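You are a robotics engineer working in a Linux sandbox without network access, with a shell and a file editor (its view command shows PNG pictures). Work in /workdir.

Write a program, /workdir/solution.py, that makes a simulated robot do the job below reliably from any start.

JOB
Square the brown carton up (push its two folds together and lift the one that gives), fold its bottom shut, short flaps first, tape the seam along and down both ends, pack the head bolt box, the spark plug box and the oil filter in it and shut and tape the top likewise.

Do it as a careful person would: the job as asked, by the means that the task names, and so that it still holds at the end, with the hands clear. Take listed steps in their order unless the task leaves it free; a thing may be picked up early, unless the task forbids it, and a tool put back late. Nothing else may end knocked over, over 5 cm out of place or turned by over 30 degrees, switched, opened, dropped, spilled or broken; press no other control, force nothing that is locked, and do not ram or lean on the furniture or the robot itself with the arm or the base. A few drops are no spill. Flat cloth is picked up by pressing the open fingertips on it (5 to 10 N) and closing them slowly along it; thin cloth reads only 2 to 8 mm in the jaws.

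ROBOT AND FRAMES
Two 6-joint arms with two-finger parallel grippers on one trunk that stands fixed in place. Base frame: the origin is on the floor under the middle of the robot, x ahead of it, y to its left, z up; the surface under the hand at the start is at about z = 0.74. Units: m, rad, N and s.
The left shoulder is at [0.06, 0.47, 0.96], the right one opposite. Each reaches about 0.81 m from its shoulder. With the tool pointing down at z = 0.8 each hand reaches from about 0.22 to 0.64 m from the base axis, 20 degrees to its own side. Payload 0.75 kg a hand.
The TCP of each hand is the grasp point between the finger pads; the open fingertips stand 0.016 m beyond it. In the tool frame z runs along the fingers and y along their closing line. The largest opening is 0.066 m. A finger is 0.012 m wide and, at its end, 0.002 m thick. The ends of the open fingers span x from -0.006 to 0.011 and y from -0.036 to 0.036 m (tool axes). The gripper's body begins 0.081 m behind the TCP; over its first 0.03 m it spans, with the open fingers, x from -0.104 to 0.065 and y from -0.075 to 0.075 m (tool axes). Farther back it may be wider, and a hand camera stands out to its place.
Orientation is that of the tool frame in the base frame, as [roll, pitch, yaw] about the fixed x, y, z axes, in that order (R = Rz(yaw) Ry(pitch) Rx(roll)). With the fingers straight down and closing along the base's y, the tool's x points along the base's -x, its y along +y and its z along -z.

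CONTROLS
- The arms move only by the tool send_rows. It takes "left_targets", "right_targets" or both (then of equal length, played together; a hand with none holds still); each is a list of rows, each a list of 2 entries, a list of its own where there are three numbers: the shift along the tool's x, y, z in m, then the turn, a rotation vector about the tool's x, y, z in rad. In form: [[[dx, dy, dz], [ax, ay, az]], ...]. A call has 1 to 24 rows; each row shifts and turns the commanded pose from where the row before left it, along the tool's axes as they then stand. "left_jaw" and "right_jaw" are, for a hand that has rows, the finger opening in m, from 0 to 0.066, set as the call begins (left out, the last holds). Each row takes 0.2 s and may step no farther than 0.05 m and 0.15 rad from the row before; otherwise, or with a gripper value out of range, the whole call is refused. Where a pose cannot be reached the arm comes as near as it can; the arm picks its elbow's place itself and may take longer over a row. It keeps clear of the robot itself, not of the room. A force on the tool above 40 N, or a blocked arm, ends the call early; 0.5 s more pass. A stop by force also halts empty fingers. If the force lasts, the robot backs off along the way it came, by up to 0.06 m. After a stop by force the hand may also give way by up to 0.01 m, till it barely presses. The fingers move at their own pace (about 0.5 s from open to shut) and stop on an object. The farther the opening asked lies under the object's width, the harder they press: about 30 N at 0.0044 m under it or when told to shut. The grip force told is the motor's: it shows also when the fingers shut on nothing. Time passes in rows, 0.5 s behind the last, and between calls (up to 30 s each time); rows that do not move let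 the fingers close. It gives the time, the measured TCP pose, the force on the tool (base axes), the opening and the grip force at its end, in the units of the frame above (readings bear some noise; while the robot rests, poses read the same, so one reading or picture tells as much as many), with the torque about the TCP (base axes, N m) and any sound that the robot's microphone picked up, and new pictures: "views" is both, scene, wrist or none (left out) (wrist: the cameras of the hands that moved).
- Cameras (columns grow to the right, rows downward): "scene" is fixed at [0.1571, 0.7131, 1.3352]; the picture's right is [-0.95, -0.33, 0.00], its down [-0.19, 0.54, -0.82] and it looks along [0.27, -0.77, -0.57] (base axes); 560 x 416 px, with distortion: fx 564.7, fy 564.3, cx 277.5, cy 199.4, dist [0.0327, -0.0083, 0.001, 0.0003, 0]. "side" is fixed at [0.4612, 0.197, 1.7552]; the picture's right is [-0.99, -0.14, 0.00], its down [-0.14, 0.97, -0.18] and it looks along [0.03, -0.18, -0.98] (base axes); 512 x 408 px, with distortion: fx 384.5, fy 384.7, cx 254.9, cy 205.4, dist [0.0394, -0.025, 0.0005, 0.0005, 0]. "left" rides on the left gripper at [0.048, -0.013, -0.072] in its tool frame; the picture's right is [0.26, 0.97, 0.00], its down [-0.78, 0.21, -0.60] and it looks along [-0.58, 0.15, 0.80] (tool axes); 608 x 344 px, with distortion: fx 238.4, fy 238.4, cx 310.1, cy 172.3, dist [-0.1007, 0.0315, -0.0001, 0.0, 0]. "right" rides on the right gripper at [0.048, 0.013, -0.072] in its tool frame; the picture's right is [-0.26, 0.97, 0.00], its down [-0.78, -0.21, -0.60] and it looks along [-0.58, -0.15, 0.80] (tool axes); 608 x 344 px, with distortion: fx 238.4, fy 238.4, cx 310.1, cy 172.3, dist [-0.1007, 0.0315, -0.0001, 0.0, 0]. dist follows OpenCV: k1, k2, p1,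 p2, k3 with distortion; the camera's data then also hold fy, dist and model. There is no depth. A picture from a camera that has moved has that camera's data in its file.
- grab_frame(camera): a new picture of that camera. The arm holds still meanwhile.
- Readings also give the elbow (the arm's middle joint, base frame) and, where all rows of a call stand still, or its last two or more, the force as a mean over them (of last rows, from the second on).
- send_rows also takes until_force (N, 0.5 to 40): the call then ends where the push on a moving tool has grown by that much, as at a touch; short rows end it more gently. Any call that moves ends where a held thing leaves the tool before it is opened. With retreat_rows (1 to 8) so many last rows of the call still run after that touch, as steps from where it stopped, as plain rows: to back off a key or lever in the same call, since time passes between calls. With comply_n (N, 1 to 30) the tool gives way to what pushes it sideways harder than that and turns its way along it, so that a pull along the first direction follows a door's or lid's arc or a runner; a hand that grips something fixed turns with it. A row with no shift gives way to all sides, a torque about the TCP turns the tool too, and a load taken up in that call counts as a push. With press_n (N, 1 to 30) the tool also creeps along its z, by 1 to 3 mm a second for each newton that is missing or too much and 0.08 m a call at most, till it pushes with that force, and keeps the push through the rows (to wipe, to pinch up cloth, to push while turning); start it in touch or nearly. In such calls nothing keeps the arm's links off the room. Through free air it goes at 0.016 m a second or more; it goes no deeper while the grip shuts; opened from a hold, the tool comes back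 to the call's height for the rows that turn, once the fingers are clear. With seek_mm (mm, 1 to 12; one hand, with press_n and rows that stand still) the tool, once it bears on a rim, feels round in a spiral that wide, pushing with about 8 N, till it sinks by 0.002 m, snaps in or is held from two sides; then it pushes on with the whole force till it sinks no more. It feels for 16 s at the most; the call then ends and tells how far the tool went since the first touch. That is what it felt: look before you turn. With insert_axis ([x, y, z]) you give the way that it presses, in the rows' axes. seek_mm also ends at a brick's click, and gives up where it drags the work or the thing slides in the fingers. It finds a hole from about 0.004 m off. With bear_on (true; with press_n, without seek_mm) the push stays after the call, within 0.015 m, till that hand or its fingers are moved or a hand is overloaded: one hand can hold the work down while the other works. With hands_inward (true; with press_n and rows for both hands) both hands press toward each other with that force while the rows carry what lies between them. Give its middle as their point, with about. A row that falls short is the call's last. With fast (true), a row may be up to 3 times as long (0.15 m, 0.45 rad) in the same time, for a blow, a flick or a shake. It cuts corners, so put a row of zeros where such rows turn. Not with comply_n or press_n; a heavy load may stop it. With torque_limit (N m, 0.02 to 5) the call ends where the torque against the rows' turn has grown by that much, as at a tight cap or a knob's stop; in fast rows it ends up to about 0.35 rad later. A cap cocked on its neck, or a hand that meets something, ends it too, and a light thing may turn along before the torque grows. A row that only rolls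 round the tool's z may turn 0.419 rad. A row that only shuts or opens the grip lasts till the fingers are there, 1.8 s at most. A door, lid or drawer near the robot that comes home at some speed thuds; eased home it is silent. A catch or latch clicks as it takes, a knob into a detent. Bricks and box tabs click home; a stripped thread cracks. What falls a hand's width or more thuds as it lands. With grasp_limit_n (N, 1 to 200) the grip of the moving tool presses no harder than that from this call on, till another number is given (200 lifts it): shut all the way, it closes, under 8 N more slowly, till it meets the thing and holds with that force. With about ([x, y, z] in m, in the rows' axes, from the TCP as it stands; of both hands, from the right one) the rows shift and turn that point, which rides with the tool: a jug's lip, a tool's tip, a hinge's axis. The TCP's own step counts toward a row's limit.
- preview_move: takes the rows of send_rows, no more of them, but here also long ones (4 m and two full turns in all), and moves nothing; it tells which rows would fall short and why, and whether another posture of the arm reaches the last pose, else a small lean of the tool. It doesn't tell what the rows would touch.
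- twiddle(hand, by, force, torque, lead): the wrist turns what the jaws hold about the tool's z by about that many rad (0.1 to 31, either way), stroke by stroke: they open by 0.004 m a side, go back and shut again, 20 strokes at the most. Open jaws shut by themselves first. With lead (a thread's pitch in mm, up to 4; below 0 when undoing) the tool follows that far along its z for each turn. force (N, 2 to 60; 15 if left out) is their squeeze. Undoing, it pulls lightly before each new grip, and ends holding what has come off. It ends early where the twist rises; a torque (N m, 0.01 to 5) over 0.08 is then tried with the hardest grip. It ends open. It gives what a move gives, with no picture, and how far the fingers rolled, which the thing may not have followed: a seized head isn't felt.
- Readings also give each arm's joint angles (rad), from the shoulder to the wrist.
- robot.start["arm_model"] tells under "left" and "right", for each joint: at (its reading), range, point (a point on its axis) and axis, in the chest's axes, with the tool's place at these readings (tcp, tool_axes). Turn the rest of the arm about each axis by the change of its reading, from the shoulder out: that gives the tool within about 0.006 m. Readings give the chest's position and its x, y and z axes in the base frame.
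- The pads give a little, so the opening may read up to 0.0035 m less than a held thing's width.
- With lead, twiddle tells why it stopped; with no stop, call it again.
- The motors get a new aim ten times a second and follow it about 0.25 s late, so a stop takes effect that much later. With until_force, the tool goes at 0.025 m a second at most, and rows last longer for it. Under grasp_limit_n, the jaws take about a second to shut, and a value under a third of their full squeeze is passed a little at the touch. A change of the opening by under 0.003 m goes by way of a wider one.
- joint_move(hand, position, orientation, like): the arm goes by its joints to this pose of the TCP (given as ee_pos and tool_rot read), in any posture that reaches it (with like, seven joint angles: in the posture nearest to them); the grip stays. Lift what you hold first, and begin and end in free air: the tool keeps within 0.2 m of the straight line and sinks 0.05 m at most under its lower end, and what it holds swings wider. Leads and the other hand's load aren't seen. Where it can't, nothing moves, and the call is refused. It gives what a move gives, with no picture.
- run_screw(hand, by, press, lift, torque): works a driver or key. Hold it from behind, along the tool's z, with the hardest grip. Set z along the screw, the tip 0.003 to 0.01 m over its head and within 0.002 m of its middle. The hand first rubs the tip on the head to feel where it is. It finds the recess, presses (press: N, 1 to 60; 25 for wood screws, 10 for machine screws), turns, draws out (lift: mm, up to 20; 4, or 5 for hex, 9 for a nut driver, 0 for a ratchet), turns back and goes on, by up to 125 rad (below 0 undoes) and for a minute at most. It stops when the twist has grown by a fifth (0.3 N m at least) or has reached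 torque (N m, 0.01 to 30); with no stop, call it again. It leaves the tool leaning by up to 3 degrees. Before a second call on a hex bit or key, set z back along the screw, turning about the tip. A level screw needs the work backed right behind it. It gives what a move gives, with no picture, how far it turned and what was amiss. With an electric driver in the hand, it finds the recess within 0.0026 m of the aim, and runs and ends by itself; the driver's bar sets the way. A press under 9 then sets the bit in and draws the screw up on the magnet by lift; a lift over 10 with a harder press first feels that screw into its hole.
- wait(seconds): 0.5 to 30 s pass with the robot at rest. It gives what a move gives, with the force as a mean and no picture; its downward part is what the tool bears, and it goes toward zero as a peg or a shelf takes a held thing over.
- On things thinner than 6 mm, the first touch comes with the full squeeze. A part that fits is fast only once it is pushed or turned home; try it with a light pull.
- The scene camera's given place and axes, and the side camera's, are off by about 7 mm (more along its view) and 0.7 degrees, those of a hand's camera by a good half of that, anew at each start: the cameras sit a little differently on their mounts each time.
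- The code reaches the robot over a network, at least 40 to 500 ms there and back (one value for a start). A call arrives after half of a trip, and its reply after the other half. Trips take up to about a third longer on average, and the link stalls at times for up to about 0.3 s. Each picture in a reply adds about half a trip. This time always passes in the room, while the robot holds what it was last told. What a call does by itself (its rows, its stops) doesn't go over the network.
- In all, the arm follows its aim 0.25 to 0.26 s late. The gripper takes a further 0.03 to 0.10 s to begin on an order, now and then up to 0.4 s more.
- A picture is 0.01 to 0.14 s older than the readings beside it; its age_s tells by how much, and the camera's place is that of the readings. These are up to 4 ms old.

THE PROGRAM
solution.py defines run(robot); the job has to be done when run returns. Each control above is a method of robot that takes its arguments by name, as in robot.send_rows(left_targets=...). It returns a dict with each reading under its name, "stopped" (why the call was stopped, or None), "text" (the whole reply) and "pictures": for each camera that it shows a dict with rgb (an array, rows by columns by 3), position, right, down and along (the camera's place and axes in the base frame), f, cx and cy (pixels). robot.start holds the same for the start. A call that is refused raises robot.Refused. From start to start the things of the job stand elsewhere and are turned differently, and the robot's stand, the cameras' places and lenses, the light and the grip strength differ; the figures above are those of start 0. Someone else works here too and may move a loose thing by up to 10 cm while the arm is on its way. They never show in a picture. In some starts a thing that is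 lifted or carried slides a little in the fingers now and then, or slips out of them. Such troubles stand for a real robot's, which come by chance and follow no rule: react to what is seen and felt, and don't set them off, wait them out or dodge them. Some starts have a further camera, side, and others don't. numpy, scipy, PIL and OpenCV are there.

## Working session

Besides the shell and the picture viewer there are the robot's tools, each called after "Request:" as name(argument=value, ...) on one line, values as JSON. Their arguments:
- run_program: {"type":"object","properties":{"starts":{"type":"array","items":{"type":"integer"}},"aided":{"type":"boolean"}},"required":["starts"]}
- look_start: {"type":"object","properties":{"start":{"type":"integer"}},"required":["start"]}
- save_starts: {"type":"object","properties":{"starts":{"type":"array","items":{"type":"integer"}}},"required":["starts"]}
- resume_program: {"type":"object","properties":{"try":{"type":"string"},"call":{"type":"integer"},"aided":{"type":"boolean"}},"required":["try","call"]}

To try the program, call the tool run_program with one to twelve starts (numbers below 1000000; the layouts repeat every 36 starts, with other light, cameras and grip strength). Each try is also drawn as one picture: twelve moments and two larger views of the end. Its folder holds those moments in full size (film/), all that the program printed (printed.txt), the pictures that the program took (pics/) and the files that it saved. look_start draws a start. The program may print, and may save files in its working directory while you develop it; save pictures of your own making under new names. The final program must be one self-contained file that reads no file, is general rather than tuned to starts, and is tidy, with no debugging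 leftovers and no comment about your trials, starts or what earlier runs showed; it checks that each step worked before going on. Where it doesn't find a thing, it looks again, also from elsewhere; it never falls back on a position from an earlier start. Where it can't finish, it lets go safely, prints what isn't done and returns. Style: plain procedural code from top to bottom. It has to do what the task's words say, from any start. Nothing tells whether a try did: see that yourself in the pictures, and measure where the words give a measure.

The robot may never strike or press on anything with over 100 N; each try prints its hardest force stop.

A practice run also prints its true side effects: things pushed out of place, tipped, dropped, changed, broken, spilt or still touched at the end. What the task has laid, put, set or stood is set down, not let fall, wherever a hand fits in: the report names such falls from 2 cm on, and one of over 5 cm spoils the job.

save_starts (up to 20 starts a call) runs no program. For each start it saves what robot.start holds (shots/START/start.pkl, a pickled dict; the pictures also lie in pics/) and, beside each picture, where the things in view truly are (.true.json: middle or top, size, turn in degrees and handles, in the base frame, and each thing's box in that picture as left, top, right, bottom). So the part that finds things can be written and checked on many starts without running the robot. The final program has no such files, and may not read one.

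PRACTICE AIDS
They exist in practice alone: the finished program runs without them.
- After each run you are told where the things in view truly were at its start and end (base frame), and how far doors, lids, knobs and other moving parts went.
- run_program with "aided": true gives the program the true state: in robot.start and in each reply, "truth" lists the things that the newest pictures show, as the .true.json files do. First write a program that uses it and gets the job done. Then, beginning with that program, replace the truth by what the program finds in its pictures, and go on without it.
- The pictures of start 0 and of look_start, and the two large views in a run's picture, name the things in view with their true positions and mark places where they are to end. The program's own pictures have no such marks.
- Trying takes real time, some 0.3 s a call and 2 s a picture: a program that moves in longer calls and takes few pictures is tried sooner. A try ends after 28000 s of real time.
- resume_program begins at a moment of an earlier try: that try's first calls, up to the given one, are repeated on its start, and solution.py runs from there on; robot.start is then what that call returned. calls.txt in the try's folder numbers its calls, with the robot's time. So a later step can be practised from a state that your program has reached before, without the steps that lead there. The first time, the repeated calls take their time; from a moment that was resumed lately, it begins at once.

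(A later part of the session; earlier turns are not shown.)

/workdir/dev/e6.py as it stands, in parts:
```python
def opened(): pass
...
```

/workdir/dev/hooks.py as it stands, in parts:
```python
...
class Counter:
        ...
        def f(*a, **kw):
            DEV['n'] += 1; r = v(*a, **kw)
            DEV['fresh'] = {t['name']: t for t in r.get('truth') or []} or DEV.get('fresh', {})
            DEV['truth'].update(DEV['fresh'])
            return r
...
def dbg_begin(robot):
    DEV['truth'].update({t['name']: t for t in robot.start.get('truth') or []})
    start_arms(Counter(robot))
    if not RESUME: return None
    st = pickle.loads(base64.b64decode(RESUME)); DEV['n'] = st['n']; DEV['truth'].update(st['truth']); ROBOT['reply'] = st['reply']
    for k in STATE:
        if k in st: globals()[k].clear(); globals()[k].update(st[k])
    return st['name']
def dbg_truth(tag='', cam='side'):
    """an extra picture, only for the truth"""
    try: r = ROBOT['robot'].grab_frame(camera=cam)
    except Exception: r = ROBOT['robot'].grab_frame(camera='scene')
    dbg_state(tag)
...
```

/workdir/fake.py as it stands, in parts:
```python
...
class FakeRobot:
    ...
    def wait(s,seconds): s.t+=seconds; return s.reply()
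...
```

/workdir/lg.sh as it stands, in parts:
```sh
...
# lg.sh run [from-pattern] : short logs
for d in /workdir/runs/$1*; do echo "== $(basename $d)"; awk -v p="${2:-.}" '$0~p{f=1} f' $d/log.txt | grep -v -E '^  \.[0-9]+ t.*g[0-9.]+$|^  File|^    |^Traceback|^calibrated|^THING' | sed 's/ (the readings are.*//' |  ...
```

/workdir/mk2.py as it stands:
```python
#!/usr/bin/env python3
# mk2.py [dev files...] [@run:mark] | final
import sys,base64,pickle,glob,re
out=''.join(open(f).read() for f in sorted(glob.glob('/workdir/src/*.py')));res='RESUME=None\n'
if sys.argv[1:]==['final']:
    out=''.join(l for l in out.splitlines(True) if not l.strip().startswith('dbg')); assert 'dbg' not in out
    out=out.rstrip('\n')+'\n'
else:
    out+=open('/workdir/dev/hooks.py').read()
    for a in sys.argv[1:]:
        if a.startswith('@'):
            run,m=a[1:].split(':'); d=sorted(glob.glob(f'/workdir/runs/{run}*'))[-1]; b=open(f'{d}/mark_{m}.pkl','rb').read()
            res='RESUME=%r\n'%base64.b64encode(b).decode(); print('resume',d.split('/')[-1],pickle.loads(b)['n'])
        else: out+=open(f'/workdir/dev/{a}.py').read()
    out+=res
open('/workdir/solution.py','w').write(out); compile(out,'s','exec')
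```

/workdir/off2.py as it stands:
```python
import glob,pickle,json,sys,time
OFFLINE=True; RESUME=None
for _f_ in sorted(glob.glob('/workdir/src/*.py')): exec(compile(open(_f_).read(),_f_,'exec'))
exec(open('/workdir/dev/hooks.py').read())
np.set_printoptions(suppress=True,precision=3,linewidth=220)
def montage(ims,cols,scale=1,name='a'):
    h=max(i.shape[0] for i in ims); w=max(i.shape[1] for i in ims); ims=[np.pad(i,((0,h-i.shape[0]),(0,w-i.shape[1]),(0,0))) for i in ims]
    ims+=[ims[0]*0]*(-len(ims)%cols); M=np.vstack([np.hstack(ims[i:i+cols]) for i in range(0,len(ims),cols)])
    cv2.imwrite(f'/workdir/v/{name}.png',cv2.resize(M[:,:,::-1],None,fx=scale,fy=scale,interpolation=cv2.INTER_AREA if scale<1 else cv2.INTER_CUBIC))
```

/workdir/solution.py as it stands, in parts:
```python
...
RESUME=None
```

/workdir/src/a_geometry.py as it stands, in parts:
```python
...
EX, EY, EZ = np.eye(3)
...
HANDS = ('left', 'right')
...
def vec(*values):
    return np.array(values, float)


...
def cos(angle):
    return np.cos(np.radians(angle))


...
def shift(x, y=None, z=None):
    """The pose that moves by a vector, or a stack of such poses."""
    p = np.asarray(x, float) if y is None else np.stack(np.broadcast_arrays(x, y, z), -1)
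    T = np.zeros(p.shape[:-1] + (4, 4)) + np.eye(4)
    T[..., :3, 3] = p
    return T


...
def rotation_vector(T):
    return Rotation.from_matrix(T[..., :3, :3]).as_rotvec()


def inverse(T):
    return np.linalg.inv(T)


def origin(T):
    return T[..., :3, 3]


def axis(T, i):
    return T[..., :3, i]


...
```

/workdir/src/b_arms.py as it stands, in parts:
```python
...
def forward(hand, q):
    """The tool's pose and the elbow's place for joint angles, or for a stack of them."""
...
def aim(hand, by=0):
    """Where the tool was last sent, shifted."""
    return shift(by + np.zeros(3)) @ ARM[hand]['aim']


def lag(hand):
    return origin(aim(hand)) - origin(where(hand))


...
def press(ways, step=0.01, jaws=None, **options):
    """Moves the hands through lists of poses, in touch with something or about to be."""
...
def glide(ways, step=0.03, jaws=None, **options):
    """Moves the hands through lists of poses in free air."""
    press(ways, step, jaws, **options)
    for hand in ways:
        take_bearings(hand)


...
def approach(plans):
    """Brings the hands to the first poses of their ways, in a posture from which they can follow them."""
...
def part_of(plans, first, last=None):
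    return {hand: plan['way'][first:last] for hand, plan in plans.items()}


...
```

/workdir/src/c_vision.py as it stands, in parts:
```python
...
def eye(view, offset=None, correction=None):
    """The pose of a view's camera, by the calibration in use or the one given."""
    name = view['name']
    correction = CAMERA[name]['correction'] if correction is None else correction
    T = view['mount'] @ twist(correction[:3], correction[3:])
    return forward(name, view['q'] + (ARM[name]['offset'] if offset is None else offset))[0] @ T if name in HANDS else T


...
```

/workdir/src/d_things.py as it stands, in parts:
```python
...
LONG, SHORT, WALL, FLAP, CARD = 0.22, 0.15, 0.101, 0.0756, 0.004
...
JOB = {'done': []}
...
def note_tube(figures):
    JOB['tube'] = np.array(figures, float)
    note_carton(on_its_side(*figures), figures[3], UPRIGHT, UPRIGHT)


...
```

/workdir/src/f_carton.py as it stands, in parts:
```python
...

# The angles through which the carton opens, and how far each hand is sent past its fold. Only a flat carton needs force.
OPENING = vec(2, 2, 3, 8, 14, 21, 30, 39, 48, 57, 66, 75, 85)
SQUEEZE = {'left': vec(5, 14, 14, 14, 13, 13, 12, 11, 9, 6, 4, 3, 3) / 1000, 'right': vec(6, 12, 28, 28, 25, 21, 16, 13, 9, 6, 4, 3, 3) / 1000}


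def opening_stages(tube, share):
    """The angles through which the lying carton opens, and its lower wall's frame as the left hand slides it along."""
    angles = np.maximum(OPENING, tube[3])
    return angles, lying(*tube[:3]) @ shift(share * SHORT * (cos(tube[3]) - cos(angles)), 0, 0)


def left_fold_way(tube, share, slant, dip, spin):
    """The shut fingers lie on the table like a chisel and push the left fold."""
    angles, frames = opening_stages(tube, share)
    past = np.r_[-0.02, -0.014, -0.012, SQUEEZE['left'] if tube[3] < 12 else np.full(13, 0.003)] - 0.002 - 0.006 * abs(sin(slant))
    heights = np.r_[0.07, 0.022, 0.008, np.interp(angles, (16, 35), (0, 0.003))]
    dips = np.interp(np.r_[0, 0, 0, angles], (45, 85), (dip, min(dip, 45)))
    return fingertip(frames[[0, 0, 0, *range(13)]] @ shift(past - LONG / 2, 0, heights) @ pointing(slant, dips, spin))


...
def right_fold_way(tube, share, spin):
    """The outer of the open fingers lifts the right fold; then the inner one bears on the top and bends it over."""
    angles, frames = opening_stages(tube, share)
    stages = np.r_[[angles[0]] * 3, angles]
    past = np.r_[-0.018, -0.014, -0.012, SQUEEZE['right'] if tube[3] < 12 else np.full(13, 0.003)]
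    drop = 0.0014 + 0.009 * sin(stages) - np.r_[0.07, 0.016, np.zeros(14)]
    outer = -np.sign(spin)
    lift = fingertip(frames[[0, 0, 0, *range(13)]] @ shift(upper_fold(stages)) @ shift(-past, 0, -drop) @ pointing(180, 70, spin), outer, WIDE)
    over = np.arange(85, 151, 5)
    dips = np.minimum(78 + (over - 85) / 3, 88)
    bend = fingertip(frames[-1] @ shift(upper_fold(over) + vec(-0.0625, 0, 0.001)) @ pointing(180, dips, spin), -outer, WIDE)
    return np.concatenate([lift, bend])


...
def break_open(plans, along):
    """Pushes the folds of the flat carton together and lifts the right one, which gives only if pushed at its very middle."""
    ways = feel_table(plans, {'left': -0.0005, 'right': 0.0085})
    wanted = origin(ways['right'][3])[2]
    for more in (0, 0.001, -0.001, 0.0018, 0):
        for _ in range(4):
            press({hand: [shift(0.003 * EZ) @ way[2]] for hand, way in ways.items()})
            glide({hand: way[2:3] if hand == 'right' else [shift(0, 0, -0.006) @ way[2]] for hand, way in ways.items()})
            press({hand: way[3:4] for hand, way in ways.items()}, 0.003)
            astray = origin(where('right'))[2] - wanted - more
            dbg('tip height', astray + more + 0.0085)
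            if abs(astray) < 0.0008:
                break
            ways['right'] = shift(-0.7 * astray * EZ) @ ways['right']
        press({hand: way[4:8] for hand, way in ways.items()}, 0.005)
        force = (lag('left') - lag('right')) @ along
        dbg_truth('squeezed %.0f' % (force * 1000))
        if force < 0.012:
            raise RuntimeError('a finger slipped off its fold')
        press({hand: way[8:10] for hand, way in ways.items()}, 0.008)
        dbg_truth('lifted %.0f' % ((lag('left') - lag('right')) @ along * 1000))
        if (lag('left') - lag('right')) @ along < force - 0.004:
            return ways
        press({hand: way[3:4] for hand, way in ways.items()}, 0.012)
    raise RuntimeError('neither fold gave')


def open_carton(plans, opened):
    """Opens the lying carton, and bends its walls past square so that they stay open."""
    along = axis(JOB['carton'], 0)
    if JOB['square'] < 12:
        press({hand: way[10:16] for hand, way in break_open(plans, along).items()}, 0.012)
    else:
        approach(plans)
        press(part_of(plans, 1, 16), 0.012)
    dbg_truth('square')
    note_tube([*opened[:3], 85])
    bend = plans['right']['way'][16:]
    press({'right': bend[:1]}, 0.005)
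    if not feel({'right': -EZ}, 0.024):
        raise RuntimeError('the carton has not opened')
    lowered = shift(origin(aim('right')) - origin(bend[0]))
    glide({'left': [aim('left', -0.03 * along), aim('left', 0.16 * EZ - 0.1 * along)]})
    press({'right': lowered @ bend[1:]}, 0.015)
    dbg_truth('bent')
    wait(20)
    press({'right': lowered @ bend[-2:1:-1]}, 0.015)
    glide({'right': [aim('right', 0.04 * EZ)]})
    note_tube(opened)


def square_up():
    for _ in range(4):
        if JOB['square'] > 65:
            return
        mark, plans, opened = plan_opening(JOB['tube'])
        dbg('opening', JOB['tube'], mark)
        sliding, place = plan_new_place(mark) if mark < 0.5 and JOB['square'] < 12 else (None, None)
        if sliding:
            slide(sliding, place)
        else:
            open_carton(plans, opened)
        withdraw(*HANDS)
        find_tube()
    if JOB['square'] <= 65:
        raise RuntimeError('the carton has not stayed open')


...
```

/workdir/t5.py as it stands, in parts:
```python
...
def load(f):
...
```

```bash
cd /workdir; for d in runs/062*; do echo == $d; awk '/MARK survey/{f=1} f' $d/log.txt | grep -v -E '^  File|^    |^Traceback' | sed 's/ (the readings are.*//; s/ r\[[^]]*\]//g' | cut -c1-170 | tail -n 36; done
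```

```text
== runs/062_start0
  .64 t152 l [0.668 0.126 1.036] e[ 0 -1 -5] F[ 0 -1  2] g0.0
  .66 t154 l [0.609 0.047 0.99 ] e[ -1   0 -26] F[-3  2  3] g0.0
  .67 t158 l [0.463 0.078 0.826] e[ 1 -2  2] F[ 1 -1  2] g0.0
  .68 t161 r [ 0.392 -0.307  0.843] e[ 0 -2 -1] F[3 0 5] g66.0
  .69 t162 l [0.461 0.073 0.777] e[ 0 -1  1] F[-10   8   3] g0.0 r [ 0.393 -0.302  0.79 ] e[0 0 0] F[3 0 4] g66.0
CHECK [-1.266 -1.916  0.192] share 0.9569
  .73 t164 l [0.461 0.072 0.762] e[0 0 0] F[-8  6  4] g0.0 r [ 0.392 -0.299  0.773] e[-1  0 -1] F[-6 -2  5] g66.0
  .74 t165 l [0.462 0.071 0.762] e[ 1 -1  2] F[-6  5  4] g0.0 r [ 0.396 -0.299  0.772] e[3 1 1] F[-6 -1  4] g66.0
  .75 t165 l [0.461 0.071 0.758] e[0 0 0] F[-10   9   4] g0.0 r [ 0.395 -0.299  0.77 ] e[2 0 1] F[-7 -3  4] g66.0
  .76 t166 l [0.461 0.071 0.757] e[ 0 -1  0] F[-7  6  3] g0.0 r [ 0.396 -0.299  0.769] e[3 1 1] F[-6 -3  5] g66.0
  .77 t167 l [0.461 0.07  0.756] e[ 1 -1  2] F[-6  4  4] g0.0 r [ 0.396 -0.299  0.768] e[3 1 2] F[-7 -2  9] g66.0
  .78 t168 l [0.461 0.07  0.756] e[ 1 -1  4] F[-9  8  7] g0.0
  .79 t169 l [0.461 0.072 0.769] e[1 0 2] F[10 -7 -6] g0.0 r [ 0.397 -0.299  0.783] e[4 1 3] F[ 0  1 -6] g66.0
  .80 t169 l [0.46  0.072 0.758] e[-1  1  0] F[-9  7  4] g0.0 r [ 0.398 -0.299  0.779] e[5 1 3] F[-2 -1  4] g66.0
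  .81 t171 l [0.461 0.059 0.756] e[4 4 1] F[-10  12   6] g0.0 r [ 0.392 -0.287  0.774] e[-4 -5 -3] F[-8 -8  4] g66.0
tip height 0.005363
  .82 t172 l [0.463 0.071 0.769] e[2 0 2] F[10 -8 -6] g0.0 r [ 0.39  -0.301  0.781] e[-3 -1 -1] F[ 9  3 -7] g66.0
  .83 t173 l [0.461 0.072 0.758] e[1 1 0] F[-10   6   3] g0.0 r [ 0.39  -0.301  0.777] e[-3 -1 -2] F[2 2 4] g66.0
  .84 t175 l [0.461 0.059 0.757] e[4 4 1] F[-12  14   5] g0.0 r [ 0.396 -0.287  0.778] e[ 0 -5 -1] F[-9 -9  5] g66.0
tip height 0.009343
  .85 t176 l [0.463 0.071 0.77 ] e[2 0 3] F[11 -8 -6] g0.0 r [ 0.394 -0.299  0.784] e[1 0 3] F[ 8  3 -7] g66.0
  .86 t177 l [0.463 0.071 0.759] e[ 2 -1  1] F[-6  4  3] g0.0 r [ 0.393 -0.3    0.78 ] e[0 0 1] F[2 1 4] g66.0
  .87 t179 l [0.46  0.06  0.757] e[3 5 1] F[-10  13   8] g0.0 r [ 0.396 -0.286  0.777] e[ 0 -4 -2] F[-10  -8   4] g66.0
tip height 0.008356
  .88 t182 l [0.468 0.062 0.756] e[12 16  1] F[10  7  9] g0.0 r [ 0.401 -0.279  0.801] e[  1 -19  -7] F[ -6 -20  -6] g66.0
## squeezed 36 (0.445 -0.05 0.743) -101 1 bB=0 bT=0 bw=167 fB=0 fT=0 lB=0 lT=0 lw=12
  .90 t183 l [0.468 0.061 0.757] e[12 17 -1] F[ 3 11 -4] g0.0 r [ 0.402 -0.266  0.843] e[  2 -10  -1] F[ -3 -12  -4] g66.0
## lifted 28 (0.444 -0.052 0.744) -101 1 bB=0 bT=0 bw=150 fB=0 fT=0 lB=0 lT=0 lw=29
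  .92 t186 l [0.463 0.048 0.754] e[ 9 14 -2] F[ 1 12 10] g0.0 r [ 0.418 -0.181  0.919] e[ 3 -4  5] F[ -7 -10   8] g66.0
## square (0.439 -0.068 0.744) -101 1 bB=0 bT=0 bw=98 fB=0 fT=0 lB=0 lT=0 lw=81 rB=0 rT=0
  .94 t188 r [ 0.418 -0.181  0.915] e[ 3 -2 11] F[ -8 -10  14] g66.0
  .95 t189 r [ 0.419 -0.179  0.915] e[ 4  0 15] F[ 4 -1 29] g66.0
  .96 t191 l [0.471 0.132 0.919] e[-1  0  3] F[-2  0 -4] g0.0
  .97 t194 r [ 0.453 -0.039  0.871] e[12 -3 40] F[ 9 10  6] g66.0 stopped in row 13 (right hand): the force on the tool passed its limit at 40 N
RuntimeError: a move was cut short: stopped in row 13 (right hand): the force on the tool passed its limit at 40 N

== runs/062_start21
  .79 t213 l [ 0.366 -0.079  0.764] e[ 1 -2  1] F[-9 16  2] g0.0 r [ 0.379 -0.485  0.763] e[ 0 -1  0] F[ 3 -1  4] g0.0
  .80 t214 l [ 0.366 -0.08   0.762] e[ 1 -2  1] F[-10  16   4] g0.0 r [ 0.378 -0.484  0.761] e[-1  0  0] F[0 0 4] g0.0
  .81 t215 l [ 0.367 -0.081  0.76 ] e[ 1 -3  1] F[-10  17   3] g0.0 r [ 0.377 -0.484  0.759] e[-1  0 -1] F[-3  1  5] g0.0
  .82 t216 l [ 0.366 -0.08   0.758] e[ 0 -3  1] F[-8 14  4] g0.0 r [ 0.377 -0.484  0.756] e[-2  0 -1] F[-5 -1 12] g0.0
  .83 t217 l [ 0.366 -0.081  0.757] e[ 1 -3  2] F[-9 16  5] g0.0 r [ 0.377 -0.484  0.756] e[-2  0  1] F[-8  0 16] g0.0
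  .84 t218 l [ 0.367 -0.082  0.757] e[ 1 -4  4] F[-9 16  6] g0.0 r [ 0.378 -0.484  0.756] e[-1  0  3] F[-12  -1  22] g0.0
  .85 t220 l [ 0.366 -0.091  0.758] e[3 2 0] F[-11  25   7] g0.0 r [ 0.382 -0.477  0.76 ] e[ 1 -7  0] F[  5 -10  -5] g0.0
  .86 t224 l [ 0.249 -0.061  0.758] e[6 3 1] F[ 6 -8 -2] g0.0 r [ 0.294 -0.445  0.761] e[ 5 -6  1] F[  9 -11  -6] g0.0
  .87 t226 l [ 0.244 -0.05   0.84 ] e[1 0 2] F[ 0  2 -6] g0.0 r [ 0.288 -0.456  0.839] e[ 0 -2 -1] F[-1  1 -8] g0.0
  .88 t228 l [ 0.336 -0.075  0.933] e[1 0 1] F[ 0 -2 -5] g65.7
  .90 t232 r [ 0.264 -0.381  0.961] e[-2 -1 -1] F[ 2 -1 -6] g65.7
CARTON [  0.351  -0.182 -93.407   1.978] doubt [0.2 0.1 0.1 0.1] share 1 fits 1
##  (0.357 -0.177 0.742) -93 0 bB=0 bw=178 fB=0 fT=0 lB=0 lT=0 lw=2 rB=0 rT=0 rw=2
opening [  0.351  -0.182 -93.407   1.978] 0.4941
drag [  0.351  -0.182 -93.407] 0.5941 None
approach {left:(0.4941 (15 64 90)) right:(1 (90))}
  .93 t242 r [ 0.339 -0.435  0.842] e[ 2  0 -2] F[-6  1  3] g65.7
  .94 t245 l [ 0.356 -0.044  0.824] e[-1 -2 -1] F[-8  9  2] g0.0
  .95 t246 l [ 0.357 -0.047  0.777] e[0 1 1] F[-6 10  4] g0.0 r [ 0.334 -0.43   0.789] e[-3  1 -1] F[3 0 4] g65.7
CHECK [-0.204 -2.27   0.277] share 0.9132
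  .99 t250 l [ 0.358 -0.05   0.761] e[ 0  0 -2] F[-7 11  5] g0.0 r [ 0.337 -0.429  0.773] e[ 0  0 -1] F[-3  0  4] g65.7
  .100 t251 l [ 0.357 -0.051  0.759] e[ 0  0 -1] F[ 4 -5  1] g0.0 r [ 0.338 -0.427  0.772] e[2 1 0] F[-8  0  4] g65.7
  .101 t252 l [ 0.358 -0.051  0.759] e[ 0 -1  0] F[-3  4  3] g0.0 r [ 0.338 -0.427  0.771] e[1 1 1] F[-7 -1  5] g65.7
  .102 t253 l [ 0.358 -0.05   0.757] e[0 0 0] F[-8 14  6] g0.0 r [ 0.338 -0.427  0.769] e[2 1 1] F[-7  0  5] g65.7
  .103 t254 l [ 0.358 -0.052  0.757] e[ 1 -1  2] F[-8 14  7] g0.0 r [ 0.339 -0.427  0.768] e[2 1 2] F[-6  0  9] g65.7
  .104 t256 l [ 0.357 -0.051  0.768] e[ 0 -1  1] F[  8 -11  -6] g0.0 r [ 0.339 -0.426  0.781] e[2 2 2] F[-1  0 -8] g65.7
  .105 t257 l [ 0.357 -0.053  0.757] e[ 0 -2 -1] F[-6 10  4] g0.0 r [ 0.34  -0.426  0.779] e[3 3 3] F[-2  1  4] g65.7
  .106 t259 l [ 0.358 -0.062  0.757] e[1 5 1] F[-8 16  4] g0.0 r [ 0.333 -0.415  0.774] e[-5 -4 -2] F[-3 -5  5] g66.0
tip height 0.006125
  .107 t260 l [ 0.357 -0.049  0.771] e[-1  1  4] F[  8 -13  -6] g0.0 r [ 0.332 -0.431  0.78 ] e[-5 -2 -1] F[-2  2 -7] g65.7
  .108 t262 l [ 0.358 -0.049  0.762] e[1 2 4] F[-7  8  5] g0.0 r [ 0.333 -0.431  0.778] e[-4 -3  0] F[-1  0  4] g65.7
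  .109 t264 l [ 0.36  -0.063  0.757] e[3 4 1] F[-8 19 10] g0.0 r [ 0.339 -0.415  0.777] e[ 1 -5 -2] F[ -8 -10   8] g66.0
tip height 0.00855
  .110 t266 l [ 0.368 -0.065  0.757] e[12 12  1] F[1 1 2] g0.0 r [ 0.345 -0.416  0.778] e[  6 -27 -30] F[ 0 -1  0] g66.0 stopped in row 6 (left hand): the force on the to
RuntimeError: a move was cut short: stopped in row 6 (left hand): the force on the tool passed its limit at 40 N

== runs/062_start34
CHECK [-1.134 -0.499 -0.188] share 1
  .72 t153 l [0.397 0.034 0.766] e[1 0 1] F[-6  6  3] g0.0 r [ 0.312 -0.372  0.765] e[ 0 -1 -1] F[-1  0  5] g0.0
  .73 t154 l [0.396 0.033 0.763] e[ 0 -1 -1] F[1 1 3] g0.0 r [ 0.311 -0.372  0.762] e[-1  0 -2] F[-6 -1  4] g0.0
  .74 t155 l [0.395 0.033 0.76 ] e[-1 -1 -1] F[-6  6  4] g0.0 r [ 0.312 -0.371  0.761] e[ 0  0 -1] F[-5 -2  5] g0.0
  .75 t156 l [0.394 0.034 0.757] e[-2  0 -2] F[-9 10  5] g0.0 r [ 0.312 -0.371  0.759] e[ 0  1 -1] F[-5 -3  5] g0.0
  .76 t156 l [0.394 0.034 0.757] e[-1  0  0] F[-6  8  7] g0.0 r [ 0.312 -0.371  0.757] e[ 0  1 -1] F[-5 -1  6] g0.0
  .77 t157 l [0.394 0.034 0.757] e[-1  0  2] F[-11  14   8] g0.0 r [ 0.312 -0.371  0.757] e[0 0 1] F[-7 -4 12] g0.0
  .78 t158 l [0.395 0.032 0.757] e[ 0 -2  4] F[-9 11 10] g0.0 r [ 0.312 -0.371  0.757] e[0 0 3] F[-13  -4  22] g0.0
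  .79 t160 l [0.393 0.026 0.758] e[5 5 0] F[-11  19   7] g0.0 r [ 0.317 -0.364  0.759] e[-2 -5 -1] F[-10 -12   9] g0.0
  .80 t163 l [0.292 0.026 0.758] e[1 3 0] F[ 4 -3 -4] g0.0 r [ 0.44  -0.342  0.759] e[ 3 -8 -1] F[ -6 -10   6] g0.0
  .81 t165 l [0.293 0.039 0.842] e[3 1 4] F[-1  1 -6] g0.0 r [ 0.438 -0.35   0.84 ] e[ 0 -1 -1] F[-1  0 -6] g0.0
  .82 t167 l [ 0.301 -0.031  0.963] e[1 2 2] F[-1  2 -6] g66.1
  .84 t169 r [ 0.342 -0.253  0.987] e[-2  0  0] F[ 1  0 -6] g66.1
CARTON [  0.379  -0.08  -86.382   1.951] doubt [0.1 0.1 0.1 0.1] share 1 fits 1
##  (0.377 -0.079 0.742) -87 0 bB=0 bT=0 bw=178 fB=0 fT=0 lB=0 lT=0 lw=2
opening [  0.379  -0.08  -86.382   1.951] 0.7908
approach {left:(0.7908 (0 64 90)) right:(1 (90))}
  .87 t172 r [ 0.395 -0.332  0.842] e[ 0  1 -1] F[3 0 4] g66.1
  .88 t176 l [0.466 0.005 0.949] e[ 0  0 -2] F[-1 -2  2] g0.0
  .90 t179 l [ 0.414 -0.039  0.939] e[ -1   3 -20] F[ 0 -1  3] g0.0
  .91 t182 l [0.369 0.056 0.825] e[-1 -2  0] F[ 1 -1  3] g0.0
  .92 t183 l [0.369 0.051 0.777] e[-2 -2  1] F[-7  7  3] g0.0 r [ 0.395 -0.328  0.789] e[ 0  1 -1] F[1 0 3] g66.1
CHECK [ 0.657 -0.178 -0.105] share 0.9777
  .96 t185 l [0.371 0.051 0.762] e[ 0  1 -1] F[-6  7  5] g0.0 r [ 0.395 -0.327  0.774] e[0 0 0] F[1 0 4] g66.1
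  .97 t186 l [0.372 0.049 0.761] e[ 1 -1  1] F[ 1 -1  4] g0.0 r [ 0.394 -0.327  0.772] e[-1  0  0] F[-2 -1  4] g66.1
  .98 t186 l [0.372 0.05  0.758] e[1 0 0] F[-4  4  4] g0.0 r [ 0.394 -0.326  0.769] e[-1  0 -1] F[-3 -2  5] g66.1
  .99 t187 l [0.372 0.049 0.757] e[ 1 -1  0] F[-4  5  5] g0.0 r [ 0.394 -0.326  0.768] e[-1  0  0] F[-3 -2  8] g66.1
  .100 t188 l [0.373 0.049 0.757] e[ 2 -1  2] F[-6  9  8] g0.0 r [ 0.394 -0.326  0.768] e[-1  0  2] F[-7 -4 13] g66.1
  .101 t189 l [0.373 0.049 0.757] e[ 2 -1  4] F[-10  12  11] g0.0 r [ 0.394 -0.326  0.768] e[-1  0  4] F[-10  -4  17] g65.8
  .102 t190 l [0.372 0.05  0.77 ] e[ 1 -1  2] F[ 8 -8 -7] g0.0 r [ 0.396 -0.326  0.782] e[1 0 2] F[ 3  0 -7] g66.1
  .103 t190 l [0.371 0.05  0.759] e[0 0 0] F[-7  8  4] g0.0 r [ 0.394 -0.327  0.776] e[-1 -1 -1] F[-3 -1  3] g66.1
  .104 t192 l [0.376 0.038 0.757] e[4 5 1] F[-10  17   9] g0.0 r [ 0.397 -0.313  0.776] e[ 3 -5  0] F[ -8 -10   5] g66.1
tip height 0.008157
  .105 t195 l [0.381 0.036 0.757] e[ 8 13  1] F[-2  2  3] g0.0 r [ 0.405 -0.314  0.788] e[ 13 -26 -17] F[ 1 -1  3] g66.1 stopped in row 10 (left hand): the force on the t
RuntimeError: a move was cut short: stopped in row 10 (left hand): the force on the tool passed its limit at 40 N
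```

```bash
cd /workdir; cat > t10.py <<'EOF'
exec(open('/workdir/off2.py').read())
import glob
def jac(h,q):
    T=forward(h,q+np.vstack([np.zeros(6),1e-5*np.eye(6)]))[0]
    return np.column_stack([origin(T[1:])-origin(T[0]),rotation_vector(T[1:]@inverse(T[0]))])/1e-5
for d in sorted(glob.glob('/workdir/runs/06[12]*')):
  L=pickle.load(open(d+'/loads.pkl','rb'))
  for hh in HANDS:
    X=[];Y=[]
    for h,qc,q,F,M,n in L:
        if h!=hh or np.abs(qc-q).max()>0.2: continue
        X.append(q-qc); Y.append(jac(h,q)@np.r_[F,M])
    X=np.array(X);Y=np.array(Y); out=[]
    for j in range(6):
        w=np.ones(len(X))
        for it in range(8):
            A=np.column_stack([X[:,j],np.ones(len(X))]); c=np.linalg.lstsq(A*w[:,None],Y[:,j]*w,rcond=None)[0]; r=Y[:,j]-A@c; w=1/np.sqrt(1+(r/(2*np.median(np.abs(r))+1e-6))**2)
        out.append('%.0f(%.2f,%.2f|%.2f)'%(c[0],c[1],np.median(np.abs(r)),np.median(np.abs(Y[:,j]))))
    print(d[-10:],hh[0],len(X),' '.join(out))
EOF
python3 t10.py
```

```text
061_start0 l 66 200(0.40,0.79|1.05) 22(0.19,0.77|0.88) 298(-0.18,1.38|2.85) 15(-0.19,0.34|0.23) 72(0.14,1.98|2.35) -1(-0.01,0.03|0.03)
061_start0 r 61 117(-0.26,0.47|0.58) 88(0.48,1.01|1.51) 285(0.88,0.87|2.81) 17(-0.07,0.41|0.27) 68(-0.06,0.84|0.86) -0(0.01,0.04|0.04)
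61_start21 l 29 -1(0.28,0.67|0.72) 43(-0.18,1.63|1.34) -17(0.35,2.26|2.46) 0(0.02,0.11|0.11) 61(0.14,1.26|1.77) 1(0.01,0.03|0.05)
61_start21 r 54 39(0.09,0.22|0.28) 77(-0.36,0.82|1.78) 219(-0.03,1.08|1.99) -0(-0.03,0.11|0.12) 15(-0.04,0.73|0.66) 1(-0.01,0.03|0.03)
61_start34 l 19 62(0.09,0.44|0.51) 43(0.31,0.77|0.80) 143(0.01,2.17|2.39) 4(-0.02,0.09|0.07) 45(-0.29,1.45|1.62) -1(-0.01,0.03|0.03)
61_start34 r 54 9(0.08,0.26|0.26) 75(0.22,0.82|1.29) 115(0.58,1.75|1.70) 6(-0.04,0.15|0.12) 50(0.24,0.73|0.69) -0(0.00,0.02|0.02)
062_start0 l 43 181(0.69,0.55|0.69) 35(0.30,0.98|1.05) 194(0.23,1.13|2.60) 7(-0.14,0.23|0.21) 92(-0.55,1.33|1.74) 0(-0.00,0.04|0.04)
062_start0 r 39 152(0.29,0.55|0.59) 62(0.51,0.89|1.05) 283(0.33,1.59|2.83) 13(-0.11,0.36|0.25) 90(0.30,1.15|1.50) 0(0.00,0.03|0.03)
62_start21 l 53 34(0.15,0.45|0.43) 31(0.47,1.05|0.97) -46(1.69,1.68|2.75) 3(-0.01,0.09|0.11) 72(0.89,1.13|1.90) 0(-0.00,0.05|0.05)
62_start21 r 43 9(0.06,0.31|0.29) 26(-0.28,0.68|0.75) 160(0.20,1.70|1.87) 9(-0.13,0.21|0.23) 15(0.30,0.82|0.82) 1(-0.03,0.04|0.04)
62_start34 l 42 41(0.19,0.48|0.49) 51(0.30,0.81|1.17) 133(0.89,1.49|2.23) 3(-0.06,0.15|0.13) 65(0.07,1.50|1.65) 1(0.01,0.04|0.04)
62_start34 r 47 7(-0.04,0.31|0.32) 52(0.02,0.95|0.71) 156(0.51,1.11|2.05) 13(-0.08,0.15|0.19) 9(0.53,0.81|1.16) -0(-0.01,0.03|0.03)
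```

```bash
cd /workdir; python3 - <<'EOF'
p='src/f_carton.py'; s=open(p).read()
s=s.replace("""# The angles through which the carton opens, and how far each hand is sent past its fold. Only a flat carton needs force.
OPENING = vec(2, 2, 3, 8, 14, 21, 30, 39, 48, 57, 66, 75, 85)
SQUEEZE = {'left': vec(5, 14, 14, 14, 13, 13, 12, 11, 9, 6, 4, 3, 3) / 1000, 'right': vec(6, 12, 28, 28, 25, 21, 16, 13, 9, 6, 4, 3, 3) / 1000}
""","""# The angles through which the carton opens, and how far the right hand is sent past its fold. Only a flat carton needs force.
OPENING = vec(2, 2, 3, 8, 14, 21, 30, 39, 48, 57, 66, 75, 85)
SQUEEZE = vec(6, 14, 31, 31, 29, 26, 22, 18, 13, 8, 5, 3, 3) / 1000
""")
s=s.replace("shift(share * SHORT * (cos(tube[3]) - cos(angles)), 0, 0)","shift(share * SHORT * (cos(tube[3]) - cos(85)) * np.interp(angles, (max(tube[3], 39), 85), (0, 1)), 0, 0)")
s=s.replace("SQUEEZE['left'] if tube[3] < 12 else np.full(13, 0.003)]","np.full(13, 0.004)]").replace("SQUEEZE['right'] if","SQUEEZE if")
s=s.replace("over = np.arange(85, 151, 5)","over = np.linspace(85, 137, 12)").replace("vec(-0.0625, 0, 0.001)","vec(-0.0625, 0, -0.006)")
s=s.replace("""        force = (lag('left') - lag('right')) @ along
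""","""        force = -lag('right') @ along
""").replace("if force < 0.012:","if force < 0.008:")
s=s.replace("""        dbg_truth('lifted %.0f' % ((lag('left') - lag('right')) @ along * 1000))
        if (lag('left') - lag('right')) @ along < force - 0.004:""","""        dbg_truth('lifted %.0f' % (-lag('right') @ along * 1000))
        if -lag('right') @ along < 0.024:""")
a=s.index("    along = axis(JOB['carton'], 0)\n    if JOB['square'] < 12"); b=s.index("def square_up")
s=s[:a]+'''    along = axis(JOB['carton'], 0)
    if JOB['square'] < 12:
        press({hand: way[10:16] for hand, way in break_open(plans, along).items()}, 0.012)
    else:
        approach(plans)
        press(part_of(plans, 1, 16), 0.012)
    dbg_truth('square')
    note_tube([*opened[:3], 85])
    bend = plans['right']['way'][16:]
    press({'right': bend[:1]}, 0.005)
    glide({'left': [aim('left', -0.03 * along), aim('left', 0.16 * EZ - 0.1 * along)]})
    press({'right': bend[1:]}, 0.015)
    dbg_truth('bent')
    wait(20)
    press({'right': shift(0.008 * EZ) @ bend[-2:1:-1]}, 0.015)
    glide({'right': [aim('right', 0.04 * EZ)]})
    note_tube(opened)


'''+s[b:]
open(p,'w').write(s)
p='dev/hooks.py'; s=open(p).read()
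s=s.replace("    st = pickle.loads(base64.b64decode(RESUME));","    st = min((pickle.loads(base64.b64decode(r)) for r in RESUME), key=lambda st: np.abs(vec(*st['reply']['left_ee_pos'], *st['reply']['right_ee_pos']) - vec(*robot.start['left_ee_pos'], *robot.start['right_ee_pos'])).sum());")
open(p,'w').write(s)
p='mk2.py'; s=open(p).read()
s=s.replace("res='RESUME=None\\n'","res='RESUME=[]\\n'").replace("res='RESUME=%r\\n'%","res+='RESUME.append(%r)\\n'%")
open(p,'w').write(s)
EOF
./mk2.py r1 @062_start0:survey @062_start21:survey @062_start34:survey; ./mk2.py r1
```

```text
resume 062_start0 62
resume 062_start21 70
resume 062_start34 65
```

Request:
run_program(starts=[0,21,34], aided=true)

```text
start 0: the program ran to its end; ended at 297 s after 150 calls; force stops 0; side effects: none; picture: runs/063_start0/film.png
truly, at the start (base frame, m): brown carton middle [0.434, -0.055, 0.742], turned -100.0 degrees; head bolt box middle [0.543, 0.262, 0.763], turned -105.0 degrees; brown carton inside top [0.39, -0.047, 0.818], turned -100.0 degrees; spark plug box middle [0.465, 0.282, 0.761], turned -105.0 degrees; oil filter middle [0.389, 0.302, 0.775], turned -105.0 degrees; order board middle [0.46, 0.283, 0.749], turned -105.0 degrees; brown carton back bottom flap middle [0.321, -0.187, 0.751], turned to 0.0 degrees (shut 90.0, open 0.0); brown carton front bottom flap middle [0.346, -0.039, 0.742], turned to 0.0 degrees (shut 90.0, open 0.0); brown carton left bottom flap middle [0.356, -0.005, 0.748], turned to 0.0 degrees (shut 90.0, open 0.0); brown carton back wall middle [0.408, -0.202, 0.751], turned to 178.0 degrees (shut 90.0, open 0.0); brown carton left wall middle [0.44, -0.02, 0.748], turned to 2.0 degrees (shut 90.0, open 0.0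); brown carton back top flap middle [0.496, -0.217, 0.751], turned to 0.0 degrees (shut 90.0, open 0.0); brown carton left top flap middle [0.524, -0.035, 0.748], turned to 0.0 degrees (shut 90.0, open 0.0); brown carton front top flap middle [0.521, -0.07, 0.742], turned to 0.0 degrees (shut 90.0, open 0.0)
truly, at the end (base frame, m): brown carton middle [0.332, -0.23, 0.866], turned -21.0 degrees; head bolt box middle [0.543, 0.262, 0.763], turned -105.0 degrees; brown carton inside top [0.359, -0.158, 0.911], turned -21.0 degrees; spark plug box middle [0.465, 0.282, 0.761], turned -105.0 degrees; oil filter middle [0.389, 0.302, 0.775], turned -105.0 degrees; brown carton left bottom flap middle [0.278, -0.133, 0.951], turned to -0.0 degrees (shut 90.0, open 0.0); brown carton right bottom flap middle [0.487, -0.212, 0.951], turned to 0.0 degrees (shut 90.0, open 0.0); brown carton back bottom flap middle [0.433, -0.115, 0.955], turned to 0.0 degrees (shut 90.0, open 0.0); brown carton front bottom flap middle [0.332, -0.23, 0.955], turned to 0.1 degrees (shut 90.0, open 0.0); brown carton left wall middle [0.278, -0.133, 0.866], turned to 68.9 degrees (shut 90.0, open 0.0); brown carton right wall middle [0.487, -0.212, 0.866], turned to 68.9 degrees (shut 90.0, open 0.0); brown carton back wall middle [0.433, -0.115, 0.866], turned to 111.1 degrees (shut 90.0, open 0.0); brown carton left top flap middle [0.278, -0.133, 0.782], turned to -0.0 degrees (shut 90.0, open 0.0); brown carton back top flap middle [0.432, -0.115, 0.778], turned to 0.8 degrees (shut 90.0, open 0.0); brown carton right top flap middle [0.487, -0.212, 0.782], turned to 0.0 degrees (shut 90.0, open 0.0); brown carton front top flap middle [0.332, -0.23, 0.778], turned to 0.4 degrees (shut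 90.0, open 0.0)
truly, parts that move: brown carton back bottom flap turns from 90 (shut) to 0 (open) degrees: 0 at the start, 0 to 0 on the way, 0 at the end; brown carton front bottom flap turns from 90 (shut) to 0 (open) degrees: 0 at the start, 0 to 0.1 on the way, 0.1 at the end; brown carton left bottom flap turns from 90 (shut) to 0 (open) degrees: 0 at the start, 0 to 0 on the way, -0 at the end; brown carton back wall turns from 90 (shut) to 0 (open) degrees: 178 at the start, 45 to 178 on the way, 111.1 at the end; brown carton left wall turns from 90 (shut) to 0 (open) degrees: 2 at the start, 2 to 135 on the way, 68.9 at the end; brown carton back top flap turns from 90 (shut) to 0 (open) degrees: 0 at the start, 0 to 1.2 on the way, 0.8 at the end; brown carton left top flap turns from 90 (shut) to 0 (open) degrees: 0 at the start, 0 to 0 on the way, -0 at the end; brown carton front top flap turns from 90 (shut) to 0 (open) degrees: 0 at the start, 0 to 0.4 on the way, 0.4 at the end
    carry(plan_move(end, lift)[0])
    ~~~~~^^^^^^^^^^^^^^^^^^^^^^^^^
  File "solution.py", line 1282, in carry
    approach(plans)
    ~~~~~~~~^^^^^^^
  File "solution.py", line 476, in approach
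    raise RuntimeError('it is out of reach or hemmed in')
RuntimeError: it is out of reach or hemmed in

start 21: the program ran to its end; ended at 267 s after 113 calls; force stops 1, the hardest at 40 N; side effects: parts carton right is still touched; parts carton back is still touched; parts carton left is still touched; picture: runs/063_start21/film.png
truly, at the start (base frame, m): brown carton middle [0.465, -0.21, 0.742], turned -98.0 degrees; head bolt box middle [0.413, 0.058, 0.763], turned 78.0 degrees; brown carton inside top [0.421, -0.204, 0.818], turned -98.0 degrees; spark plug box middle [0.491, 0.042, 0.761], turned 78.0 degrees; oil filter middle [0.568, 0.026, 0.775], turned 78.0 degrees; order board middle [0.496, 0.041, 0.749], turned 78.0 degrees; brown carton left bottom flap middle [0.385, -0.164, 0.748], turned to 0.0 degrees (shut 90.0, open 0.0); brown carton front bottom flap middle [0.377, -0.198, 0.742], turned to 0.0 degrees (shut 90.0, open 0.0); brown carton back bottom flap middle [0.357, -0.347, 0.751], turned to 0.0 degrees (shut 90.0, open 0.0); brown carton left wall middle [0.47, -0.175, 0.748], turned to 2.0 degrees (shut 90.0, open 0.0); brown carton back wall middle [0.445, -0.358, 0.751], turned to 178.0 degrees (shut 90.0, open 0.0); brown carton right bottom flap middle [0.356, -0.382, 0.744], turned to -0.0 degrees (shut 90.0, open 0.0); brown carton right wall middle [0.44, -0.393, 0.744], turned to 2.0 degrees (shut 90.0, open 0.0); brown carton left top flap middle [0.554, -0.186, 0.748], turned to 0.0 degrees (shut 90.0, open 0.0); brown carton front top flap middle [0.553, -0.222, 0.742], turned to 0.0 degrees (shut 90.0, open 0.0); brown carton back top flap middle [0.533, -0.37, 0.751], turned to 0.0 degrees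 (shut 90.0, open 0.0)
truly, at the end (base frame, m): brown carton middle [0.363, -0.185, 0.743], turned -94.0 degrees; head bolt box middle [0.413, 0.058, 0.763], turned 78.0 degrees; brown carton inside top [0.318, -0.181, 0.82], turned -94.0 degrees; spark plug box middle [0.491, 0.042, 0.761], turned 78.0 degrees; oil filter middle [0.568, 0.026, 0.775], turned 78.0 degrees; brown carton left wall middle [0.368, -0.124, 0.802], turned to 47.8 degrees (shut 90.0, open 0.0); brown carton right wall middle [0.351, -0.346, 0.801], turned to 47.8 degrees (shut 90.0, open 0.0); brown carton back wall middle [0.355, -0.285, 0.859], turned to 132.2 degrees (shut 90.0, open 0.0); brown carton left bottom flap middle [0.283, -0.118, 0.801], turned to 0.4 degrees (shut 90.0, open 0.0); brown carton left top flap middle [0.452, -0.13, 0.802], turned to 0.0 degrees (shut 90.0, open 0.0); brown carton right bottom flap middle [0.266, -0.34, 0.8], turned to -0.0 degrees (shut 90.0, open 0.0); brown carton right top flap middle [0.435, -0.353, 0.801], turned to -0.0 degrees (shut 90.0, open 0.0); brown carton back bottom flap middle [0.266, -0.278, 0.859], turned to 0.0 degrees (shut 90.0, open 0.0); brown carton back top flap middle [0.444, -0.291, 0.859], turned to 0.0 degrees (shut 90.0, open 0.0); brown carton front bottom flap middle [0.275, -0.179, 0.743], turned to 0.0 degrees (shut 90.0, open 0.0); brown carton front top flap middle [0.452, -0.192, 0.744], turned to 0.0 degrees (shut 90.0, open 0.0)
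truly, parts that move: brown carton left bottom flap turns from 90 (shut) to 0 (open) degrees: 0 at the start, 0 to 0.4 on the way, 0.4 at the end; brown carton front bottom flap turns from 90 (shut) to 0 (open) degrees: 0 at the start, 0 to 0 on the way, 0 at the end; brown carton back bottom flap turns from 90 (shut) to 0 (open) degrees: 0 at the start, 0 to 0 on the way, 0 at the end; brown carton left wall turns from 90 (shut) to 0 (open) degrees: 2 at the start, 2 to 47.8 on the way, 47.8 at the end; brown carton back wall turns from 90 (shut) to 0 (open) degrees: 178 at the start, 132.2 to 178 on the way, 132.2 at the end; brown carton right bottom flap turns from 90 (shut) to 0 (open) degrees: -0 at the start, -0 to -0 on the way, -0 at the end; brown carton right wall turns from 90 (shut) to 0 (open) degrees: 2 at the start, 2 to 47.8 on the way, 47.8 at the end; brown carton left top flap turns from 90 (shut) to 0 (open) degrees: 0 at the start, 0 to 0 on the way, 0 at the end
 306, in send
    raise RuntimeError('a move was cut short: %s' % (reply['stopped'] or 'out of reach'))
RuntimeError: a move was cut short: stopped in row 7 (left hand): the force on the tool passed its limit at 40 N (the readings are from after the stop); the commanded pose is now the measured one

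start 34: the program ran to its end; ended at 206 s after 112 calls; force stops 1, the hardest at 40 N; side effects: parts carton back is still touched; parts carton left is still touched; picture: runs/063_start34/film.png
truly, at the start (base frame, m): brown carton middle [0.404, -0.112, 0.742], turned -119.0 degrees; head bolt box middle [0.36, 0.18, 0.763], turned 158.0 degrees; brown carton inside top [0.365, -0.09, 0.818], turned -119.0 degrees; spark plug box middle [0.389, 0.254, 0.761], turned 158.0 degrees; oil filter middle [0.418, 0.328, 0.775], turned 159.0 degrees; brown carton front bottom flap middle [0.326, -0.069, 0.742], turned to 0.0 degrees (shut 90.0, open 0.0); brown carton left bottom flap middle [0.346, -0.04, 0.748], turned to 0.0 degrees (shut 90.0, open 0.0); brown carton left wall middle [0.421, -0.081, 0.748], turned to 2.0 degrees (shut 90.0, open 0.0); brown carton back bottom flap middle [0.254, -0.201, 0.751], turned to 0.0 degrees (shut 90.0, open 0.0); brown carton back wall middle [0.332, -0.243, 0.751], turned to 178.0 degrees (shut 90.0, open 0.0); brown carton left top flap middle [0.495, -0.122, 0.748], turned to 0.0 degrees (shut 90.0, open 0.0); order board middle [0.391, 0.259, 0.749], turned 159.0 degrees; brown carton front top flap middle [0.482, -0.154, 0.742], turned to 0.0 degrees (shut 90.0, open 0.0); brown carton back top flap middle [0.41, -0.286, 0.751], turned to 0.0 degrees (shut 90.0, open 0.0); leaflet middle [0.694, -0.026, 0.873], turned -105.0 degrees
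truly, at the end (base frame, m): brown carton middle [0.383, -0.084, 0.743], turned -86.0 degrees; head bolt box middle [0.36, 0.18, 0.763], turned 158.0 degrees; brown carton inside top [0.339, -0.086, 0.82], turned -86.0 degrees; spark plug box middle [0.389, 0.254, 0.761], turned 158.0 degrees; oil filter middle [0.418, 0.328, 0.775], turned 159.0 degrees; brown carton left wall middle [0.38, -0.027, 0.798], turned to 43.2 degrees (shut 90.0, open 0.0); brown carton right wall middle [0.394, -0.249, 0.796], turned to 43.2 degrees (shut 90.0, open 0.0); brown carton back wall middle [0.391, -0.192, 0.85], turned to 136.8 degrees (shut 90.0, open 0.0); brown carton left bottom flap middle [0.295, -0.033, 0.797], turned to 0.4 degrees (shut 90.0, open 0.0); brown carton left top flap middle [0.464, -0.021, 0.798], turned to 0.0 degrees (shut 90.0, open 0.0); brown carton right top flap middle [0.479, -0.244, 0.796], turned to -0.0 degrees (shut 90.0, open 0.0); brown carton right bottom flap middle [0.31, -0.255, 0.796], turned to -0.0 degrees (shut 90.0, open 0.0); brown carton back top flap middle [0.479, -0.186, 0.85], turned to 0.0 degrees (shut 90.0, open 0.0); brown carton back bottom flap middle [0.302, -0.198, 0.85], turned to 0.0 degrees (shut 90.0, open 0.0); brown carton front bottom flap middle [0.295, -0.09, 0.743], turned to 0.0 degrees (shut 90.0, open 0.0); brown carton front top flap middle [0.472, -0.078, 0.743], turned to 0.0 degrees (shut 90.0, open 0.0)
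truly, parts that move: brown carton front bottom flap turns from 90 (shut) to 0 (open) degrees: 0 at the start, 0 to 0 on the way, 0 at the end; brown carton left bottom flap turns from 90 (shut) to 0 (open) degrees: 0 at the start, 0 to 0.4 on the way, 0.4 at the end; brown carton left wall turns from 90 (shut) to 0 (open) degrees: 2 at the start, 2 to 43.2 on the way, 43.2 at the end; brown carton back bottom flap turns from 90 (shut) to 0 (open) degrees: 0 at the start, 0 to 0 on the way, 0 at the end; brown carton back wall turns from 90 (shut) to 0 (open) degrees: 178 at the start, 136.8 to 178 on the way, 136.8 at the end; brown carton left top flap turns from 90 (shut) to 0 (open) degrees: 0 at the start, 0 to 0 on the way, 0 at the end; brown carton front top flap turns from 90 (shut) to 0 (open) degrees: 0 at the start, 0 to 0 on the way, 0 at the end; brown carton back top flap turns from 90 (shut) to 0 (open) degrees: 0 at the start, 0 to 0 on the way, 0 at the end
 306, in send
    raise RuntimeError('a move was cut short: %s' % (reply['stopped'] or 'out of reach'))
RuntimeError: a move was cut short: stopped in row 5 (left hand): the force on the tool passed its limit at 40 N (the readings are from after the stop); the commanded pose is now the measured one
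```

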